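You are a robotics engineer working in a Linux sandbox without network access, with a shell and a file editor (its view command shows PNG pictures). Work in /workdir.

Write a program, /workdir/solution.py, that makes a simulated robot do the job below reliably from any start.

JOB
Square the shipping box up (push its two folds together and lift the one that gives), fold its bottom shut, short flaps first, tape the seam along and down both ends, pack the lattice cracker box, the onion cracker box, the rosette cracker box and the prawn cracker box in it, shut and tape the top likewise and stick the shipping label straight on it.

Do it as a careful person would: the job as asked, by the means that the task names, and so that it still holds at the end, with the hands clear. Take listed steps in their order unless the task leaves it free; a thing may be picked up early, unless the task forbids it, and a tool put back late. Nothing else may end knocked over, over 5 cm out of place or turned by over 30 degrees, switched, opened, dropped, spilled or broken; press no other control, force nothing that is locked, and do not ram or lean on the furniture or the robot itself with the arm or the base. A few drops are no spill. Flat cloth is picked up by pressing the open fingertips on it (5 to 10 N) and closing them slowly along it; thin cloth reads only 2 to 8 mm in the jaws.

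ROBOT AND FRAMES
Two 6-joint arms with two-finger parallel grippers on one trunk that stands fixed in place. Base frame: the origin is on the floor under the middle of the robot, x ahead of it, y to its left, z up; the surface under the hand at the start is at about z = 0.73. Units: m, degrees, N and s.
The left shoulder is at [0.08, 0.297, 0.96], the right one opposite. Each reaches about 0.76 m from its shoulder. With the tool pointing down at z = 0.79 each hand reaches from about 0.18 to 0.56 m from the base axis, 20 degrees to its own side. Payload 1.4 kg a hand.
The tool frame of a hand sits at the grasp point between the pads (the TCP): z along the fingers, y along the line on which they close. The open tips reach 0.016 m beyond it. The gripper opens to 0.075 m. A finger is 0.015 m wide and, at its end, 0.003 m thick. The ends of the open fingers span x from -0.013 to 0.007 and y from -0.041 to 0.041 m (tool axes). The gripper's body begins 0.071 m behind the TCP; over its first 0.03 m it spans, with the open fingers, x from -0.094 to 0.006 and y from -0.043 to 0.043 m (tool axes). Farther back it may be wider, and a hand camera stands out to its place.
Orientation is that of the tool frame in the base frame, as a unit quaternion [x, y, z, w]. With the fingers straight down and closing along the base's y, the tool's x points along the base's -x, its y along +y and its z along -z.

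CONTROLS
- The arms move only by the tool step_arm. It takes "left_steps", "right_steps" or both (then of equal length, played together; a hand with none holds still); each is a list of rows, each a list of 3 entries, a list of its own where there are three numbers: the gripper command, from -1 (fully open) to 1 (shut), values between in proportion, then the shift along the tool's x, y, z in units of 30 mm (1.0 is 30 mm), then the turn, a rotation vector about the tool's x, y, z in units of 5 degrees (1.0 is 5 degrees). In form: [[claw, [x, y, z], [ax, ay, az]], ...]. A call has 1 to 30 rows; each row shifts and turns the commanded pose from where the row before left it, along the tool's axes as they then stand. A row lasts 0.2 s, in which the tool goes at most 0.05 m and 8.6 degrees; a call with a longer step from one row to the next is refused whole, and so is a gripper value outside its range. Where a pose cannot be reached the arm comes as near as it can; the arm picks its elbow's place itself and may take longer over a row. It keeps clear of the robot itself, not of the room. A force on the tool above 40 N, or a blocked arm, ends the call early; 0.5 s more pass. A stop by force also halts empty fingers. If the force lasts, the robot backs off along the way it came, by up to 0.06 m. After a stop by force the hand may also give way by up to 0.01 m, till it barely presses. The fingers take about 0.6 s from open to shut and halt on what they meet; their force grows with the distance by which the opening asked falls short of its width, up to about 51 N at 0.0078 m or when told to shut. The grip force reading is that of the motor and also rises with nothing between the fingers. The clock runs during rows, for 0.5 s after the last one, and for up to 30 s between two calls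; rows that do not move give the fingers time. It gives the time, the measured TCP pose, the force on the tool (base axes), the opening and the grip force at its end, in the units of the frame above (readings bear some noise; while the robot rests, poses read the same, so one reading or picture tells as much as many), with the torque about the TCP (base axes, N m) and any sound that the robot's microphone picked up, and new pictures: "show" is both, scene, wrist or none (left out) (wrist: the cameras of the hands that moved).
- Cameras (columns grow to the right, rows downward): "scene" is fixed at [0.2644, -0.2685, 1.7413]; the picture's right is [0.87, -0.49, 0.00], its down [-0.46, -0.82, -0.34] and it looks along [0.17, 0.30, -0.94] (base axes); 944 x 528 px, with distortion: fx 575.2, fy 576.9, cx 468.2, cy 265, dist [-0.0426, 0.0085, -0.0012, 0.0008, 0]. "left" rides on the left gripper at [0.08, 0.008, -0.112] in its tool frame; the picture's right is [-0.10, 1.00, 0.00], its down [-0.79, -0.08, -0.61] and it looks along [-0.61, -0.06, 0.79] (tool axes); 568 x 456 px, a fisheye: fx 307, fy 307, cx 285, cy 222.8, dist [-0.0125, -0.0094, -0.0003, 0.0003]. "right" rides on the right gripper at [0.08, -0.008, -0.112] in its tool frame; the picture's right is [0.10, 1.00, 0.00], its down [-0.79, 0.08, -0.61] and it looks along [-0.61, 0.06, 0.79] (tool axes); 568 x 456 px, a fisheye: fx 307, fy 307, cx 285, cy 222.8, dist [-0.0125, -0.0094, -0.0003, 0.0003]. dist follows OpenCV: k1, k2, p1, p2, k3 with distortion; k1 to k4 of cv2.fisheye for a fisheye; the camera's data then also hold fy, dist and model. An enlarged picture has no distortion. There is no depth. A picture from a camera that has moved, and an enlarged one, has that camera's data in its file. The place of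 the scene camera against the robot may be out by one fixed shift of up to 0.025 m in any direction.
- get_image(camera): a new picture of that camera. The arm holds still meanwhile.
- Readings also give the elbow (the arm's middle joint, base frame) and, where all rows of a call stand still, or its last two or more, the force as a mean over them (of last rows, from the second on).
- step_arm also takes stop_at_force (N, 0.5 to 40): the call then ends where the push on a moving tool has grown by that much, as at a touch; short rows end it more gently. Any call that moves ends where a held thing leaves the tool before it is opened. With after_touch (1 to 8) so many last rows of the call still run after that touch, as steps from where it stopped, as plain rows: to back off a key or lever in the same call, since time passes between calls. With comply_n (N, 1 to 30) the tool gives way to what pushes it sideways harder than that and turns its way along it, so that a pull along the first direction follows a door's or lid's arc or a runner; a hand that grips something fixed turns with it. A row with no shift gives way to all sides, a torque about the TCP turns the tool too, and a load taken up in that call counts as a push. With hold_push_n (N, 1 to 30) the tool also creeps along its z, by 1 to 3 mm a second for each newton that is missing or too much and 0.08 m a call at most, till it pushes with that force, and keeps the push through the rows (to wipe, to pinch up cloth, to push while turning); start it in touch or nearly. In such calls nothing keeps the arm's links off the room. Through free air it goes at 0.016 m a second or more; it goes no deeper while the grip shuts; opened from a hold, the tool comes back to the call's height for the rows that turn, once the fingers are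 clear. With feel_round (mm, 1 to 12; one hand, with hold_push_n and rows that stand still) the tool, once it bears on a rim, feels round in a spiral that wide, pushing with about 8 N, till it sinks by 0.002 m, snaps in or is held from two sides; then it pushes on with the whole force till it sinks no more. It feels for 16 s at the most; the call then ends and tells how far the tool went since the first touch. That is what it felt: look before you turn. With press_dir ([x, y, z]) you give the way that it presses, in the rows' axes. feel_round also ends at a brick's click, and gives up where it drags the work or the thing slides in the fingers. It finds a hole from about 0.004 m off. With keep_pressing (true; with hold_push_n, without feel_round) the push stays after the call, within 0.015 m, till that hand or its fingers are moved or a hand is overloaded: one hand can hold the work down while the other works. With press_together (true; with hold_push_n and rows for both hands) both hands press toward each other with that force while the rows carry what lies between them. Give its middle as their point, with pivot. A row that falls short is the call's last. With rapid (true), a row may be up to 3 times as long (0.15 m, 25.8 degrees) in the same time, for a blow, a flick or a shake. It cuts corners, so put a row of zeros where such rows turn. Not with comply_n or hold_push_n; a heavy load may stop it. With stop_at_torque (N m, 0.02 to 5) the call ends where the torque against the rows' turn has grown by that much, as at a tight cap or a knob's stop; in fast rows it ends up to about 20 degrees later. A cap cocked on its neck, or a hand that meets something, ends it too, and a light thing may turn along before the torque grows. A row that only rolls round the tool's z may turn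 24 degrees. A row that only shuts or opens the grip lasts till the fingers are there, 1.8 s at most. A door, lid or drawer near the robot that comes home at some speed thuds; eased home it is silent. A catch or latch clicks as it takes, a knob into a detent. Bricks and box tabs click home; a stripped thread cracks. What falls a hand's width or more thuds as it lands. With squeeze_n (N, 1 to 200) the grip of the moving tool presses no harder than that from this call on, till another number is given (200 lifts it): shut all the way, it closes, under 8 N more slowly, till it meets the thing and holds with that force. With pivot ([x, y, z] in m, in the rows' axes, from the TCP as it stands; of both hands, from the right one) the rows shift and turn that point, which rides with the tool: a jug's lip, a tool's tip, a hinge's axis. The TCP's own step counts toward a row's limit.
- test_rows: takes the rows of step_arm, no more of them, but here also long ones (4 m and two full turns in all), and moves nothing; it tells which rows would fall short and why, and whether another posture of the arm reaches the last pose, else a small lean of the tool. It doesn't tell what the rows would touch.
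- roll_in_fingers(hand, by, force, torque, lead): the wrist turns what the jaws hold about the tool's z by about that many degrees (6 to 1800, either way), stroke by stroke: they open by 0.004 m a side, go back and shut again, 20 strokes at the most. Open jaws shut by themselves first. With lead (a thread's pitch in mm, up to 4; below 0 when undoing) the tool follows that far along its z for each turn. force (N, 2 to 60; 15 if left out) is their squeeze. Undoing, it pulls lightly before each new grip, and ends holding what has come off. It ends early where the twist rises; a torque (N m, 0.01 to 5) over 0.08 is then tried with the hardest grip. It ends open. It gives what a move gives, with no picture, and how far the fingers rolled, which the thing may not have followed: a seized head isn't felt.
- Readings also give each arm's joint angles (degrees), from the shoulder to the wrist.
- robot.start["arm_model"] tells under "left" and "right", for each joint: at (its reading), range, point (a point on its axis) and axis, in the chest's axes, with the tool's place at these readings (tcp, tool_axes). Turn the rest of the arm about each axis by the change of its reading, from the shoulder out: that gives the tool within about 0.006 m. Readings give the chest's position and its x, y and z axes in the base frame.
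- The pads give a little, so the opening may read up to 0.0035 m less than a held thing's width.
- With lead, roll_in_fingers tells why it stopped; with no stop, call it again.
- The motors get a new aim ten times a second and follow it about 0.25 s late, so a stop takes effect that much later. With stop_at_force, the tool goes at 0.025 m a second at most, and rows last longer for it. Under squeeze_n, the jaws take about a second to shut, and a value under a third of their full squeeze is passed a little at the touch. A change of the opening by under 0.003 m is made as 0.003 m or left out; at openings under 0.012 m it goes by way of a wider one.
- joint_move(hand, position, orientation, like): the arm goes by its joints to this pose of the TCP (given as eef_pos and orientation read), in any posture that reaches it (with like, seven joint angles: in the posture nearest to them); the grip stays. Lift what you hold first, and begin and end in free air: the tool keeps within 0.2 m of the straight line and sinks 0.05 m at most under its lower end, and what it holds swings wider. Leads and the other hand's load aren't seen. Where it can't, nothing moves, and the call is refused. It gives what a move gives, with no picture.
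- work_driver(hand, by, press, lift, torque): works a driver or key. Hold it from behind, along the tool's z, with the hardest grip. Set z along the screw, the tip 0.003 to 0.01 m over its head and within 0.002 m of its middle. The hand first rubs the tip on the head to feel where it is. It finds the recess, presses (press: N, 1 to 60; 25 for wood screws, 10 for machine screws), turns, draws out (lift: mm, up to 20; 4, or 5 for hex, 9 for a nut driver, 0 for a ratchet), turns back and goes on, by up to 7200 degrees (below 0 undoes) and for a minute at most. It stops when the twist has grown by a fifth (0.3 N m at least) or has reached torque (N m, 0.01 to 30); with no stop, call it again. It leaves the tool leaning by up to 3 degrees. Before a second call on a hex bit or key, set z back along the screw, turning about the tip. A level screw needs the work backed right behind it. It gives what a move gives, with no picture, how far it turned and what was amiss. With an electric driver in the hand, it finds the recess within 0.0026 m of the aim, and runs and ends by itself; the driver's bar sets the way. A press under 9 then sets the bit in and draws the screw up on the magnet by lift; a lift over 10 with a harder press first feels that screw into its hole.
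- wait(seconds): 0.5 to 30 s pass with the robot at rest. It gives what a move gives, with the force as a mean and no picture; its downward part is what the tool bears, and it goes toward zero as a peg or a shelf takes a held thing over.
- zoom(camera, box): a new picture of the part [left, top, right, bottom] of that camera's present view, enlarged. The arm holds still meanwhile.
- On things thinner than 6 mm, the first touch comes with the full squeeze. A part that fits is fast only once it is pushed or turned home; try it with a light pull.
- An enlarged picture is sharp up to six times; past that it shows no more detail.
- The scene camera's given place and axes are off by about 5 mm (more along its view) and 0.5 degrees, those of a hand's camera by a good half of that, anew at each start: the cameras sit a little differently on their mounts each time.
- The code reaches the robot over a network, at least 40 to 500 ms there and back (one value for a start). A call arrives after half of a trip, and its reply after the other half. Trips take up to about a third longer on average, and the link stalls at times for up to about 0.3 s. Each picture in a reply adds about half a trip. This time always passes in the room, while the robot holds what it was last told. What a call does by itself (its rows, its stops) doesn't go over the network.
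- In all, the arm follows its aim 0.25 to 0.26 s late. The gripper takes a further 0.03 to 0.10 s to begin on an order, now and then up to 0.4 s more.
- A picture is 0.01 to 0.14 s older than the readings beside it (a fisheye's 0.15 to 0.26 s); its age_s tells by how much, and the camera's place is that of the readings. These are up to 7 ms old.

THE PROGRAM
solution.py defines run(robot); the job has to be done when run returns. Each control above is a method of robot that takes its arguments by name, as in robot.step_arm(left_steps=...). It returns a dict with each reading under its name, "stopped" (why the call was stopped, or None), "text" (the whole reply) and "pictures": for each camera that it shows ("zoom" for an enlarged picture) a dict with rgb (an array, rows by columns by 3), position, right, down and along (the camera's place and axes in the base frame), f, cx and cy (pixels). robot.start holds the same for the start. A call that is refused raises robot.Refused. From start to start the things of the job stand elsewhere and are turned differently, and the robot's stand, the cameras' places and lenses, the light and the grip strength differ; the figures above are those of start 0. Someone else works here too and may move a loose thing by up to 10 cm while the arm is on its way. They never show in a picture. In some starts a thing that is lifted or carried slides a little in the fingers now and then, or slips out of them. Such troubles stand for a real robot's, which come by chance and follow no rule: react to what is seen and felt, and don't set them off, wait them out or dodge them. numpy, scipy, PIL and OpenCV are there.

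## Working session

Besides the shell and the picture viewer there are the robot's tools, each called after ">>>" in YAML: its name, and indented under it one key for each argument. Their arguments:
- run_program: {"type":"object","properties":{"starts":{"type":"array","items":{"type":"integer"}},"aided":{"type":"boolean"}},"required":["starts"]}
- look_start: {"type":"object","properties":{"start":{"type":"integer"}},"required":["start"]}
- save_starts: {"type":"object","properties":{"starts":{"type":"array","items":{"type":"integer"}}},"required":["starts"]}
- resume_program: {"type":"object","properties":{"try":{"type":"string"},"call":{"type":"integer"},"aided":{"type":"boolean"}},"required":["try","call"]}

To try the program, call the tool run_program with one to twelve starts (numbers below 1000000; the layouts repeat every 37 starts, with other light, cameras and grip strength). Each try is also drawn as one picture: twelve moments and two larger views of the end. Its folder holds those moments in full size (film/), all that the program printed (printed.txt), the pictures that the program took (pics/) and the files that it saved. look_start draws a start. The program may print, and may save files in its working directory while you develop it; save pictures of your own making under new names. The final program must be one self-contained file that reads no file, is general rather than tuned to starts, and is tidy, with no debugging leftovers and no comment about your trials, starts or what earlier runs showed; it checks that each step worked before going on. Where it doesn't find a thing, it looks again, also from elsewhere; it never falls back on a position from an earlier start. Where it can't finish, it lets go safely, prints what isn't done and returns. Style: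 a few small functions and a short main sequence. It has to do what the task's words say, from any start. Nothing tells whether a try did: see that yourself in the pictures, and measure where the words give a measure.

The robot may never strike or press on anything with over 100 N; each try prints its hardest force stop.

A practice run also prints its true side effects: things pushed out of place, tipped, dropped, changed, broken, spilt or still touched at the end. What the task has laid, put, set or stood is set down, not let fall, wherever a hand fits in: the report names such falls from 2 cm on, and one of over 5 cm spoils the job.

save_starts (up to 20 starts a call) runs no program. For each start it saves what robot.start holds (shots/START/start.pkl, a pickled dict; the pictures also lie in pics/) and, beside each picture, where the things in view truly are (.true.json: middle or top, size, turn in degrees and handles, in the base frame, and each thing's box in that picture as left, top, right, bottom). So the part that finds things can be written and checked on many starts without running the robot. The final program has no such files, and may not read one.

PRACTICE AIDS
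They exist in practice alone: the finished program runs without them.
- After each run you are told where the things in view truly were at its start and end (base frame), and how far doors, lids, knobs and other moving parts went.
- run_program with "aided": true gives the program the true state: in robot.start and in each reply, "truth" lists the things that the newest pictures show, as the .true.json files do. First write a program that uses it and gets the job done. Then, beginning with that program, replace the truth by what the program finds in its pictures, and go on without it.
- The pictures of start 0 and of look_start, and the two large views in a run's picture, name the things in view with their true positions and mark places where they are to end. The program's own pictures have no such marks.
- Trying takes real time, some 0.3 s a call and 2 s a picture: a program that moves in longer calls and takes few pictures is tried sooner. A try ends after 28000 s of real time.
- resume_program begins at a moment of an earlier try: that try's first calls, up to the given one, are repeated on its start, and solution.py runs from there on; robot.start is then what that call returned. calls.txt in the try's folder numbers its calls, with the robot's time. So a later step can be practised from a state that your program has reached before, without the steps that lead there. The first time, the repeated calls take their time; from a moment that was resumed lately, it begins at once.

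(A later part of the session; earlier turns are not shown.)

```bash
cd /workdir/dev; cat vk.py pl.py tp.py fl.py pk.py top.py lb.py; cat mk7.sh
```

```text
def spin(axis,deg):
    """Rotation matrices about coordinate axis 0, 1 or 2; deg may be an array."""
    t=np.radians(deg); R=np.zeros(np.shape(t)+(3,3)); i,j=(axis+1)%3,(axis+2)%3
    R[...,axis,axis]=1; R[...,i,i]=R[...,j,j]=np.cos(t); R[...,j,i]=np.sin(t); R[...,i,j]=-np.sin(t)
    return R
def vik(h,T):
    s=SIDE[h]; R=T[...,:3,:3]; W=T[...,:3,3]-R@[0.044,0,0.1665]-[0.06,0.3*s,0.96]
    az=np.degrees(np.arctan2(W[...,1],W[...,0])); M=spin(2,-az)@R
    ph=np.degrees(np.arctan2(M[...,0,2],M[...,2,2])); ph=ph+360*(ph<-45)
    yaw=np.degrees(np.arcsin(np.clip(-M[...,1,2],-1,1))); N=spin(0,-yaw)@spin(1,-ph)@M
    roll=np.degrees(np.arctan2(N[...,1,0],N[...,0,0]))
    r=np.hypot(W[...,0],W[...,1])-0.02-0.074*np.sin(np.radians(ph)); z=W[...,2]-0.074*np.cos(np.radians(ph))
    a,b=0.264,np.hypot(0.06,0.245); c=(r*r+z*z-a*a-b*b)/(2*a*b); e=np.arccos(np.clip(c,-1,1))
    q2=np.degrees(np.arctan2(r,z)-np.arctan2(b*np.sin(e),a+b*np.cos(e))); q3=np.degrees(e+np.arctan2(0.06,0.245))
    q=np.stack([-s*az,q2,q3,ph-q2-q3,90-s*yaw,-s*roll],-1)
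    m=np.minimum(np.minimum(q-LIM[:,0],LIM[:,1]-q).min(-1),np.degrees(e)-15-100*np.maximum(c-1,0))
    return q,m
def vspheres(h,T,w=0.0):
    q=vik(h,T)[0]; s=SIDE[h]; S=hand_spheres(w); A=spin(2,-s*q[...,0])
    R2=A@spin(1,q[...,1]); R3=R2@spin(1,q[...,2]); R4=R3@spin(1,q[...,3])
    a=A@[0.02,0,0]+[0.06,0.3*s,0.96]; e=a+R2@[0,0,0.264]; j4=e+R3@[-0.06,0,0.245]
    P=[j4+R4@[-0.07,0,0.074],j4+R4@[-0.04,0,0]]+[a+(e-a)*k for k in(.3,.65,1)]+[e+(j4-e)*k for k in(.25,.5,.75,1)]
    C=np.concatenate([S[:,:3]@np.swapaxes(T[...,:3,:3],-1,-2)+T[...,None,:3,3],np.stack(P,-2)],-2)
    return C,np.r_[S[:,3],[.034]*2,[.045]*3,[.04]*4]
def vboxgap(C,r,F,half):
    d=np.abs((C-F[...,None,:3,3])@F[...,:3,:3])-half
    return np.linalg.norm(np.maximum(d,0),axis=-1)+np.minimum(d.max(-1),0)-r
def vlinks(h,q):
    """Joint origins and axes, and the tool pose, for arrays of joint angles."""
    s=SIDE[h]; R=np.eye(3); p=np.array([0.06,0.3*s,0.96]); O=[]; A=[]
    for i,(axis,sign,zero,step) in enumerate(((2,-s,0,(0.02,0,0)),(1,1,0,(0,0,0.264)),(1,1,0,(-0.06,0,0.245)),(1,1,0,(0,0,0.074)),(0,-s,90,(0,0,0)),(2,-s,0,(0.044,0,0.1665)))):
        R=R@spin(axis,sign*(q[...,i]-zero)); O.append(p+0*R[...,0]); A.append(sign*R[...,axis]); p=p+R@step
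    return np.stack(O,-2),np.stack(A,-2),R,p
def qmargin(q): return np.minimum(np.minimum(q-LIM[:,0],LIM[:,1]-q).min(-1),q[...,2]-28.8)
def vmargin(h,T,F):
    q,m=vik(h,T); O,A,R,p=vlinks(h,q); tau=(A*np.cross(p[...,None,:]-O,np.asarray(F)[...,None,:])).sum(-1)
    return np.minimum(m,qmargin(q+np.degrees(tau/KP)))
def vfk(h,q):
    R,p=vlinks(h,q)[2:]; T=np.zeros(q.shape[:-1]+(4,4)); T[...,:3,:3]=R; T[...,:3,3]=p; T[...,3,3]=1; return T
TRUNK=[(pose([0.0,0,0.89],np.eye(3)),np.array([0.13,0.2,0.03]))]
def clearance(h,T,obs,w=0.075,other=None,held=None):
    """Least distance of the arm (and of the spheres it holds) from the table, the obstacles and the other arm."""
    C,r=vspheres(h,T,w)
    if held is not None:
        C=np.concatenate([C,held[:,:3]@np.swapaxes(T[...,:3,:3],-1,-2)+T[...,None,:3,3]],-2); r=np.r_[r,held[:,3]]
    g=C[...,2]-r-0.73
    for F,half in obs: g=np.minimum(g,vboxgap(C,r,F,half))
    if other is not None: g=np.minimum(g,(np.linalg.norm(C[...,None,:]-other[0],axis=-1)-other[1]).min(-1)-r-0.02)
    return g.min(-1)
RNG=np.random.default_rng(0)
def route(h,A,B,obs,w=0.075,other=None,held=None,want=0.035):
    qa,qb=vik(h,A)[0],vik(h,B)[0]; s=np.linspace(0,1,13)[1:,None]
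    ends=clearance(h,np.array([A,B]),obs,w,other,held)
    def score(V):
        N=np.concatenate([np.broadcast_to(qa,V[:,:1].shape),V,np.broadcast_to(qb,V[:,:1].shape)],1)
        Q=(N[:,:-1,None]*(1-s)+N[:,1:,None]*s).reshape(len(V),-1,6); T=vfk(h,Q); P=T[...,:3,3]
        need=np.minimum(want,np.minimum(ends[0]-0.003+0.3*np.linalg.norm(P-A[:3,3],axis=-1),ends[1]-0.003+0.3*np.linalg.norm(P-B[:3,3],axis=-1)))
        lack=np.maximum(need-clearance(h,T,obs,w,other,held),0).max(1)
        return lack*100+np.linalg.norm(np.diff(P,axis=1),axis=-1).sum(1)+np.abs(np.diff(N,axis=1)).max(-1).sum(1)/400,lack,T
    V=np.array([[qa+(qb-qa)/3,qa+(qb-qa)*2/3]]); cost,lack,T=score(V)
    for sd in(30,30,15,15,8) if lack[0]>0 else ():
        V=np.clip(V[[cost.argmin()]]+RNG.normal(size=(80,2,6))*sd*[0.6,0.7,0.7,1,1,1]*(np.arange(80)>0)[:,None,None],LIM[:,0]+[6,6,34,6,8,6],LIM[:,1]-[6,6,6,6,8,6]); cost,lack,T=score(V)
    i=cost.argmin()
    if lack[i]>0.003: print('route lacks',h,lack[i].round(3),ends.round(3))
    return list(T[i,2::3])
def transit(b,h,T,obs,held=None,**kw):
    o='left' if h=='right' else 'right'
    return b.go(**{h:route(h,b.cmd[h],T,obs+TRUNK,other=vspheres(o,b.T(o),0.075),held=held)},**kw)
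def clutter(r,skip=()):
    o=[]
    for t in r.get('truth',[]):
        if ('cracker' in t['name'] or 'feeder' in t['name']) and t['name'] not in skip: o.append((bframe(t['centre'],t['yaw'],t['centre'][2]),np.array(t['size'])/2))
    return o
def solid(U): return [(U@pose([0,0,0.04],np.eye(3)),np.array([0.113,0.083,0.094]))]
def pin_pose(B,al=-0.05,z=0.0): return hold_pose(B,z,al,45)
def press_roof(b,B):
    L=Hyb('left',(0.007,0,0.016)); jgo(b,left=pin_pose(B,z=0.09),gl=-1); servo(b,left=pin_pose(B,z=0.075),n=2)
    L.d=b.cmd['left'][:3,3]-pin_pose(B,z=0.075)[:3,3]; L.d[2]=0
    for z,f,w in((0.04,5,0.075),(0.015,8,0.075),(0.008,9,0.04)):
        b.go(left=L.cmd(pin_pose(B,z=z),-f*Z),gl=gap2grip(w),v=0.012); L.update(b,0.5); rep4(b,f'roof {L.e}',['left'])
    return L
def turn_box(b,B,L,to,zc=-0.06):
    Bs=[lerp(B,to,s) for s in np.linspace(0,1,4)]
    R=lambda B,o=0: tip(at(B,0.085,-0.083-o,zc),B[:3,:3]@down(85,52),(-0.003,0,0.016))
    jgo(b,right=up(R(B,0.05),0.04),gr=1); servo(b,right=R(B,0.02),n=1); 
    for Bk in Bs[1:]:
        b.go(left=L.cmd(pin_pose(Bk,z=0.008),-8*Z),right=push('right',R(Bk),3*Bk[:3,1]),v=0.012,show='scene'); L.update(b,0.3); rep4(b,'turn '+err(b,dict(right=R(Bk))))
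    b.go(right=[R(Bk,0.04),up(R(Bk,0.06),0.1)])
    return Bs[-1]
def tape(b,B,H):
    B=up(B,0.009); a=B[:3,0]; Hi=np.linalg.inv(H); R=Hyb('right',at(Hi,*ROLLER),(5.0,at(Hi,*COM)))
    def mv(x,z,be,fa=0,fz=0,c=0,gain=0.4,**k):
        b.go(right=R.cmd(gunat(at(B,x,c,z),-a,be)@H,fa*a+fz*Z),v=0.015,**k); R.update(b,gain); p=(roller(b,H)-B[:3,3])@B[:3,:3]
        print(f'{x*1000:.0f},{z*1000:.0f}>{(p*1000).round().astype(int)}{b.r.get("heard","")}',end='; '); return p
    def free(x,z,be,c=0):
        for k in range(4):
            p=mv(x,z,be,c=c,gain=0.7)
            if np.linalg.norm(p-[x,c,z])<0.004: break
    jgo(b,right=guncmd(gunat(at(B,0.1,-0.05,0.05),-a,-15),H),w=4)
    free(0.085,0.025,-15,-0.055); z0=mv(0.085,0.008,-15,fz=-4,c=-0.055)[2]-0.012; B=up(B,z0); R.d[2]=0
    mv(0.1,0.03,-15,c=-0.04); mv(0.15,0.02,-15); free(0.14,-0.058,-15)
    for z in(-0.058,-0.03,-0.01): w=mv(0.122,z,-15,fa=-4.5)[0]
    R.d-=(R.d@a)*a; mv(w+0.016,-0.01,-15); mv(w+0.016,0.024,-15); free(w-0.018,0.02,-15)
    mv(w-0.018,0.012,-15,fz=-6)
    for x,be in((0.07,-10),(0.04,-5),(0.015,0)): mv(x,0.012,be,fz=-7)
    T=b.T('left'); b.go(left=[T,up(T,0.03),sh(T,0.06*Z-0.06*a+0.1*B[:3,1])],v=0.015,show='scene')
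    K=lambda z: tip(at(B,-0.02,0.058,z),B[:3,:3]@down(-55,72),(0.007,0,0.016))
    jgo(b,left=sh(K(0.04),0.05*B[:3,1]-0.04*a),gl=1)
    for x,be in((-0.015,15),(-0.045,32),(-0.075,48)): mv(x,0.012,be,fz=-7)
    L=Hyb('left',(0.007,0,0.016)); servo(b,left=K(0.025),n=2); L.d=b.cmd['left'][:3,3]-K(0.025)[:3,3]; L.d[2]=0
    b.go(left=L.cmd(K(0.005),-12*Z),v=0.012,show='scene'); print(L.update(b))
    z1=mv(-0.09,0.012,50,fz=-5)[2]
    for x in np.arange(-0.1,-0.16,-0.01):
        p=mv(x,0.012,50,fz=-4,gain=0.2)
        if p[2]<z1-0.008: break
    B=up(B,z1-0.012); R.d[2]=0; x=p[0]; free(x-0.008,-0.014,50)
    for z in(-0.014,-0.038,-0.06): x=mv(x+0.004,z,50,fa=4.5)[0]-0.004
    look(b)
    for be in(40,32,25):
        mv(x+0.004,-0.06,be,fa=4)
        if 'snap' in b.r.get('heard',''): break
    R.d-=(R.d@a)*a; mv(x-0.035,-0.05,35); mv(x-0.04,0.05,35)
    T=b.T('left'); b.go(left=[T,up(T,0.03),sh(T,0.05*Z+0.04*B[:3,1]-0.04*a)],v=0.015)
def clamp_pose(h,lam,psi):
    e=np.array([0,-SIDE[h],0]); d=rot([0,1,0],psi)@[0,0,-1.]; l=np.radians(lam)
    return tip(-0.082*e,frame(np.sin(l)*e+np.cos(l)*d,np.sin(l)*d-np.cos(l)*e),(-0.013,0,0.016))
PAR=[(l,p) for l in(50,56,62) for p in range(0,360,10)]
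CL={h:np.array([clamp_pose(h,*p) for p in PAR]) for h in SIDE}
def clamp_search(h,Ms):
    Ms=np.array(Ms); T=Ms[:,None]@CL[h][None]; m=vmargin(h,T,-8*SIDE[h]*Ms[:,None,:3,1]); C,r=vspheres(h,T,0.0)
    m=np.minimum(m,((C[...,2]-r).min(-1)-0.77)*1000).min(0); i=m.argmax(); print(h,round(m[i]),PAR[i]); return T[:,i]
def tumble(b,M0,M1,F=8,roll=25):
    A=M0@pose([-0.072,0,-0.01],np.eye(3)); E=M1@pose([-0.01,0,0.072],rot([0,1,0],roll))
    K=lambda s,z: pose(np.r_[lerp(A,E,s)[:2,3],z],lerp(A,E,s)[:3,:3])
    Ms=[A,K(0.2,0.9),K(0.5,0.95),K(1,0.965),E]; W={h:clamp_search(h,Ms) for h in SIDE}
    P=lambda k,o=0: {h:sh(W[h][k],o*SIDE[h]*Ms[k][:3,1]) for h in SIDE}
    jgo(b,**P(0,0.04),gl=1,gr=1); servo(b,**P(0,0.015),n=2)
    d={h:b.cmd[h][:3,3]-P(0,0.015)[h][:3,3] for h in SIDE}
    def mv(ks,f,dz=0):
        b.go(**{h:[push(h,sh(W[h][k],d[h]+dz*Z),-f*SIDE[h]*Ms[k][:3,1]) for k in ks] for h in SIDE},v=0.015,w=5,show='scene'); k=ks[-1]; n=Ms[k][:3,1]
        for h in SIDE:
            e=W[h][k][:3,3]-b.T(h)[:3,3]; d[h]+=0.6*(e-(e@n)*n)
        s=boxstate(b.r); t=tr(b.r,'shipping box front bottom flap') or tr(b.r,'shipping box back bottom flap'); print(err(b,P(k)),s[:s.find('wall')],b.r.get('heard',''),t and t['axis'])
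    for k in range(4): mv([k],F)
    mv([4],F,-0.012); mv([4],0); b.go(**P(4,0.04),v=0.015,show='scene'); print(boxstate(b.r))
def stand_by_flap(b,h,U1,U2):
    G=anchor_pose(up(np.eye(4),0.05),h,along=0.06); T=U1@G; A=sh(T,-0.06*T[:3,2])
    transit(b,h,A,solid(U1)+clutter(b.r),**{'g'+h[0]:-0.5}); servo(b,**{h:T},n=2); b.go(**{'g'+h[0]:1},hold=4,show='scene'); print('w',b.r[h+'_grip_width'],boxstate(b.r))
    Us=[up(U1,.035)]+[up(lerp(U1,U2,s),0.03+0.035*np.sin(np.pi*s)) for s in(.25,.5,.75,1)]+[up(U2,-0.003)]
    for U in Us:
        b.go(**{h:pushes(h,U@G,[(1.2*Z,U[:3,3])])},v=0.015,w=5,show='scene'); print(err(b,{h:U@G}),boxstate(b.r),b.r.get('heard',''))
import itertools
def shell(U):
    I=np.eye(3)
    return [(U@pose([s*0.1105,0,0.04],I),np.array([0.002,0.08,0.092])) for s in(1,-1)]+[(U@pose([0,s*0.0805,0.04],I),np.array([0.11,0.002,0.094])) for s in(1,-1)]
def slot(U,a,c,z,pitch,lean):
    """tool pose for a cracker whose middle is at a, c, z of the box"""
    return U@pose([a,c,z],rot([1,0,0],lean))@pose([0.018,0,0.003],down(0,pitch))
def upright(b):
    look(b); t=tr(b.r,'shipping box inside')
    if t: return bframe(t['top'],(t['yaw']+150)%180-150,0.786)
    t=tr(b.r,'shipping box'); y=(t['yaw']+150)%180-150; return bframe(np.array(t['centre'])+0.082*hd(y+90),y,0.786)
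GP=list(itertools.product((0,180),(42,36,48),(0,-12,12),(0,-10,10)))
def pick(b,name,U):
    look(b); t=tr(b.r,name); K=bframe(t['centre'],t['yaw'],0.749); obs=clutter(b.r,[name])+solid(U); h='left'
    T=K@np.array([pose(rot(Z,f)@[0.018,0,0.005],rot(Z,f+y)@rot([1,0,0],r)@down(0,p)) for f,p,r,y in GP]); pen=np.array([(abs(p-42)/8+abs(r)/4+abs(y)/3) for f,p,r,y in GP])
    C,r=vspheres(h,T,0.075); g=np.min([vboxgap(C,r,*x).min(-1) for x in obs],0)*1000
    i=(np.minimum(np.minimum(vik(h,T)[1],15),g)-pen).argmax(); T=T[i]; print(name,GP[i],g[i].round(),vik(h,T)[1].round())
    transit(b,h,up(T,0.06),obs+clutter(b.r),gl=-1); servo(b,left=up(T,0.05),n=2,show='left'); servo(b,left=T,n=2,tol=0.004)
    b.go(gl=1,hold=4,squeeze_n=25); print('w',b.r['left_grip_width'],err(b,dict(left=T)),tr(b.r,name))
    b.go(left=up(T,0.07),v=0.02,show='wrist')
    return clutter(b.r,[name])
def place(b,U,c,z,obs,name):
    S=lambda z,c=c*0.8,ln=np.sign(c)*8: slot(U,0.052,c,z,47,ln)
    transit(b,'left',S(0.175),obs+solid(U),held=np.array([[0.015,0,-0.01,0.05]])); servo(b,left=S(0.17),n=2,show='left'); look(b)
    for k in np.arange(0.13,z+0.02,-0.04): servo(b,left=S(k),n=1); print('  ',round(k,3),err(b,dict(left=S(k))),b.r['left_contact_force'])
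    servo(b,left=S(z+0.012,c),n=2); track(b,left=S(z-0.003,c,np.sign(c)*5),v=0.01,show='both'); print('  down',err(b,dict(left=S(z,c))),b.r['left_contact_force'],b.r['left_grip_width'])
    b.go(gl=gap2grip(0.064),hold=3); servo(b,left=S(z+0.05,c*0.9),n=1); track(b,left=S(0.1)); track(b,left=S(0.17),show='scene')
    t=tr(b.r,name); V=upright(b); print('  box',V[:3,3],head(V),t and (((t['centre']-V[:3,3])@V[:3,:3]).round(3),t['yaw'],t['tilt']),b.r.get('heard',''))
    return V
def place(b,U,side,z0,obs,name):
    S=lambda a,c,z,ln=0: slot(U,a,side*c,z,43,side*ln)
    transit(b,'left',S(0.045,0,0.178),obs+solid(U),held=np.array([[0.015,0,-0.01,0.05]])); servo(b,left=S(0.045,0,0.175),n=2); look(b)
    if b.r['left_grip_width']<0.04: print('LOST',tr(b.r,name)); return U
    servo(b,left=S(0.045,0,0.135),n=2); servo(b,left=S(0.058,0,0.13),n=2,tol=0.003)
    track(b,left=S(0.058,0.02,z0+0.075,8),v=0.015); servo(b,left=S(0.058,0.046,z0+0.05,10),n=2); print('  side',err(b,dict(left=S(0.058,0.046,z0+0.05,10))),b.r['left_contact_force'])
    servo(b,left=S(0.058,0.044,z0+0.012,8),n=2); track(b,left=S(0.058,0.042,z0-0.003,6),v=0.01,show='both'); print('  down',err(b,dict(left=S(0.058,0.042,z0))),b.r['left_contact_force'],b.r['left_grip_width'])
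    b.go(gl=gap2grip(0.063),hold=3); track(b,left=S(0.058,0.042,z0+0.04,8),v=0.015); track(b,left=S(0.055,0.02,0.09)); track(b,left=S(0.05,0.01,0.175),show='scene')
    t=tr(b.r,name); V=upright(b); print('  box',V[:3,3],head(V),t and (((t['centre']-V[:3,3])@V[:3,:3]).round(3),t['yaw'],t['tilt']),b.r.get('heard',''))
    return V
def rep5(b,tag,hs=('left','right')):
    s=boxstate(b.r).replace('None','-'); import re
    print(f'{tag} t={b.r["time"]:.0f}',' '.join(f'{h[0]}F{np.round(b.r[h+"_contact_force"]).astype(int)}' for h in hs),re.sub(r'(?<=\d)\.\d(?=[,\] ])','',s[s.find('yaw'):s.find(' bot')]+s[s.find(' top'):]),s[4:s.find('yaw')],b.r.get('heard',''))
rep4=rep5
def swing(B,h,ph,psi=54,along=0.06):
    Hn=B@pose([0,-0.082,0.004],np.eye(3)); return Hn@pose([0,0,0],rot([1,0,0],-ph))@np.linalg.inv(Hn)@anchor_pose(B,h,psi=psi,along=along)
def take(b,h,T,obs):
    transit(b,h,sh(T,-0.05*T[:3,2]),obs,**{'g'+h[0]:-0.5}); servo(b,**{h:T},n=2); b.go(**{'g'+h[0]:1},hold=4,squeeze_n=200); print('w',b.r[h+'_grip_width'])
def leave(b,h):
    b.go(**{'g'+h[0]:-0.4},hold=2); T=b.T(h); b.go(**{h:[sh(T,-0.06*T[:3,2]),sh(T,-0.08*T[:3,2]+0.035*Z)]})
def fold_top(b,U,to):
    B=up(U,0.047); take(b,'right',anchor_pose(B,'right',along=0.07),solid(U)); B=up(to,0.047); A=anchor_pose(B,'right',along=0.07)
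    b.go(right=up(A,0.005),v=0.015); servo(b,right=A,n=2); U=upright(b); B=up(U,0.047); A=b.T('right'); print(U[:3,3],head(U))
    transit(b,'left',sh(two_pose(B,'left',0),-0.06*B[:3,0]),solid(U)+clutter(b.r)); fold_short(b,B,'left',A,top=166)
    U=upright(b); B=up(U,0.047); A=swing(B,'left',0); take(b,'left',A,solid(U)); leave(b,'right'); e=-B[:3,0]
    S=lambda ph: short_pose(B,'right',ph,np.interp(ph,[0,40,90],[0.062,0.065,0.058]),off=np.interp(ph,[0,60],[0,0.022]),fw=4,ln=np.interp(ph,[0,60,90],[30,40,45]))
    transit(b,'right',sh(S(0),-0.04*e),solid(U),gr=gap2grip(0.04))
    for ph in(0,15,30,45,60,80,95):
        P=dict(right=S(ph),left=A); servo(b,cap=12,n=2,**P,show='scene' if ph in(45,95) else None)
        if ph in(45,95): rep5(b,f'{ph} {err(b,P)}')
    for ph in(15,30,44):
        P=dict(right=S(95),left=swing(B,'left',ph)); servo(b,cap=12,n=2,**P,show='scene' if ph in(44,) else None)
    rep5(b,f'swing {ph} {err(b,P)}')
    b.go(right=[S(80),S(50),sh(S(30),-0.05*e+0.01*Z)],left=[swing(B,'left',p) for p in(42,35,20)],v=0.015,show='scene'); rep5(b,'off')
    leave(b,'left'); U=upright(b); rep5(b,'free'); return up(U,0.047)
def squeeze_long(b,B):
    a,c=B[:3,0],B[:3,1]; S=lambda ph: long_poses(B,ph); L=S(-20)['left']; R=S(0)['right']; U=up(B,-0.047)
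    transit(b,'left',sh(L,-0.03*a+0.05*Z),solid(U),gl=1); transit(b,'right',sh(R,-0.04*c),solid(U),gr=-1)
    b.go(left=L,right=sh(R,-0.025*c),show='scene'); rep4(b,'ready')
    for ph in(0,15,28,40,52,64,78,94):
        P=S(ph); k=servo(b,cap=14,n=3,**P,show='scene' if ph in(40,94) else None); rep4(b,f'{ph} {k} {err(b,P)}'); assert ph<40 or tr(b.r,'shipping box front top flap')['now']>20
    P=[S(70),S(45),S(20)]
    b.go(**{h:[p[h] for p in P]+[up(P[-1][h],0.04)] for h in SIDE},v=0.015,show='scene'); rep4(b,'rest')
def swing(B,side,ph,psi=52,along=0.06):
    Hn=B@pose([0,side*0.082,0.004],np.eye(3)); return Hn@pose([0,0,0],rot([1,0,0],side*ph))@np.linalg.inv(Hn)@anchor_pose(B,'left',side,psi=psi,along=along)
def fold_top(b,U,to):
    B=up(U,0.047); take(b,'right',anchor_pose(B,'right',along=0.07),solid(U)); B=up(to,0.047); A=anchor_pose(B,'right',along=0.07)
    b.go(right=up(A,0.005),v=0.015); servo(b,right=A,n=2); U=upright(b); B=up(U,0.047); A=b.T('right'); print(U[:3,3],head(U))
    transit(b,'left',sh(two_pose(B,'left',0),-0.06*B[:3,0]),solid(U)+clutter(b.r)); fold_short(b,B,'left',A,top=166)
    U=upright(b); B=up(U,0.047); A=swing(B,1,0); take(b,'left',A,solid(U)); leave(b,'right'); e=-B[:3,0]
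    S=lambda ph: short_pose(B,'right',ph,np.interp(ph,[0,40,60,95],[0.062,0.067,0.065,0.052]),off=0,fw=0,ln=np.interp(ph,[0,60,90],[30,40,48]))
    transit(b,'right',sh(S(0),-0.04*e),solid(U),gr=1)
    for ph in(0,15,30,45,60,80,97):
        P=dict(right=S(ph),left=A); servo(b,cap=12,n=2,**P,show='scene' if ph in(45,97) else None)
        if ph in(45,97): rep5(b,f'{ph} {err(b,P)}')
    for side,top in((1,48),(-1,44)):
        if side<0: take(b,'left',swing(B,-1,0),solid(U))
        for ph in(15,30,top):
            P=dict(right=S(97),left=swing(B,side,ph)); servo(b,cap=12,n=2,**P,show='scene' if ph==top else None)
        rep5(b,f'swing {ph} {err(b,P)}'); b.go(left=swing(B,side,0.58*top-6),v=0.015); leave(b,'left')
    b.go(right=[S(80),S(50),sh(S(30),-0.05*e+0.01*Z)],v=0.015)
    U=upright(b); rep5(b,'free'); return up(U,0.047)
def take(b,h,T,obs):
    transit(b,h,sh(T,-0.07*T[:3,2]+0.03*Z),obs,**{'g'+h[0]:-0.6}); servo(b,**{h:sh(T,-0.045*T[:3,2]+0.012*Z)},n=1,show='scene'); servo(b,**{h:T},n=2,show='scene'); rep5(b,'take '+err(b,{h:T})); b.go(**{'g'+h[0]:1},hold=4,squeeze_n=200); assert b.r[h+'_grip_width']>0.001
def swing(B,ph): return B@pose([0,0.082,0.004],rot([1,0,0],ph))@pose([-0.092,0,0.058],down(0,74))
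def fold_top(b,U,to):
    B=up(U,0.047); take(b,'right',anchor_pose(B,'right',along=0.07),solid(U)); B=up(to,0.047); A=anchor_pose(B,'right',along=0.07)
    b.go(right=up(A,0.005),v=0.015); servo(b,right=A,n=2); U=upright(b); B=up(U,0.047); A=b.T('right'); print(U[:3,3],head(U))
    transit(b,'left',sh(two_pose(B,'left',0),-0.06*B[:3,0]),solid(U)+clutter(b.r)); fold_short(b,B,'left',A,top=166)
    U=upright(b); B=up(U,0.047); A=swing(B,0); take(b,'left',A,solid(U)); leave(b,'right'); e=-B[:3,0]
    S=lambda ph: short_pose(B,'right',ph,np.interp(ph,[0,40,60,95],[0.062,0.067,0.065,0.054]),off=np.interp(ph,[45,80],[0,-0.02]),fw=0,ln=np.interp(ph,[0,60,90],[30,40,48]))
    transit(b,'right',sh(S(0),-0.04*e),solid(U),gr=1)
    for ph in(0,15,30,45,60,80,97):
        P=dict(right=S(ph),left=A); servo(b,cap=12,n=2,**P,show='scene' if ph in(45,97) else None)
    rep5(b,f'{ph} {err(b,P)}')
    for ph in(20,40,60):
        P=dict(right=S(97),left=swing(B,ph)); servo(b,cap=12,n=2,**P)
    b.go(right=[S(80),S(50),sh(S(30),-0.05*e+0.01*Z)],v=0.015,show='scene'); rep5(b,'captured'); return B
def close_long(b,B,to,frame_of):
    transit(b,'right',pose([0.3,-0.36,0.98],down(20,30)),solid(up(B,-0.047)))
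    for s in(0.33,0.67,1): servo(b,left=swing(lerp(B,to,s),58),n=2)
    B=frame_of(b); rep5(b,f'turned {B[:3,3]} {head(B)}'); a,c=B[:3,0],B[:3,1]; I=np.interp; A=b.T('left'); B1=A@np.linalg.inv(swing(np.eye(4),58))
    N=lambda ph: flap_tip(B,[0,1,0],0.082,ph,I(ph,[0,45,90],[0.062,0.065,0.055]),np.array([I(ph,[50,85],[0,0.04]),0,0.004]),down(90,I(ph,[0,60],[22,40])),(I(ph,[30,90],[-0.013,0.007]),0,0.016))
    transit(b,'right',sh(N(0),-0.035*c),solid(up(B,-0.047)),gr=gap2grip(0.06))
    for n,f in((0,58),(15,58),(30,58),(42,45),(56,28),(72,28),(88,28)):
        P=dict(right=N(n),left=swing(B1,f)); t=np.radians(n); F=7*min(1,n/15)*(np.cos(t)*c-np.sin(t)*Z)
        drive(b,P,dict(right=F,left=-F*[1,1,0]*0.8),n=4,tol=0.004,cap=9); look(b)
        rep5(b,f'near {n} {err(b,P)}'); assert n<30 or (tr(b.r,'shipping box front top flap') or dict(now=90))['now']>n-28
    R=Hyb('right',(0.007,0,0.016)); b.go(right=R.cmd(N(90),-11*Z)); R.update(b); b.go(right=R.cmd(N(90),-11*Z)); leave(b,'left'); B=frame_of(b); rep5(b,'pinned')
    def K(ph,w):
        t=np.radians(ph); r=I(ph,[30,90],[0.064,0.06]); return tip(at(B,-0.055,0.082-r*np.sin(t)-w/2,0.006+r*np.cos(t)),B[:3,:3]@down(0,45),(0.003,0,0.016))
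    transit(b,'left',up(K(15,0.06),0.045),solid(up(B,-0.047)),gl=gap2grip(0.06))
    for ph,w in((15,0.06),(32,0.06),(48,0.05),(64,0.044),(80,0.044)):
        P=dict(left=K(ph,w)); servo(b,cap=8,n=2,**P,gl=gap2grip(w),show='scene' if ph in(48,80) else None)
        if ph in(48,80): rep5(b,f'far {ph} {err(b,P)}')
    L=Hyb('left',(0.007,0,0.016))
    for k in range(2): b.go(left=L.cmd(K(88,0.044),-12*Z)); L.update(b,0.5)
    T=b.T('right'); b.go(right=[T,up(T,0.03),sh(T,0.07*Z-0.06*c)],v=0.02,show='scene'); rep5(b,f'held {L.e}')
    assert all((tr(b.r,f'shipping box {n} top flap') or dict(now=90))['now']>70 for n in('front','back'))

FF={h:np.zeros(6) for h in SIDE}
def ffq(h,T,F):
    return np.degrees(jac(h,ik(h,T)[0])[:3].T@F/KP)
def drive(b,P,F={},n=2,tol=0.005,cap=7.,v=0.012,**kw):
    for k in range(n):
        C={}
        for h,T in P.items():
            d=ik(h,b.cmd[h])[0]-ik(h,b.T(h))[0]-FF[h]; f=np.linalg.lstsq(jac(h,ik(h,T)[0])[:3].T,np.radians(d)*KP,rcond=None)[0]
            FF[h]=ffq(h,T,F.get(h,np.zeros(3))); C[h]=fk(h,ik(h,T)[0]+FF[h]+d*min(1,cap/np.linalg.norm(f)))
        b.go(**C,v=v,**kw)
        if max(np.linalg.norm(b.T(h)[:3,3]-T[:3,3]) for h,T in P.items())<tol: break
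def flat_hand(heading,pitch,side): return down(heading,pitch)@rot([0,0,1],90*side)
#!/bin/bash
cd /workdir; dev/mk.sh dev/lib0.py dev/kin.py dev/gun.py dev/steps.py dev/col.py dev/vk.py dev/pl.py dev/tp.py dev/fl.py "$@"
```

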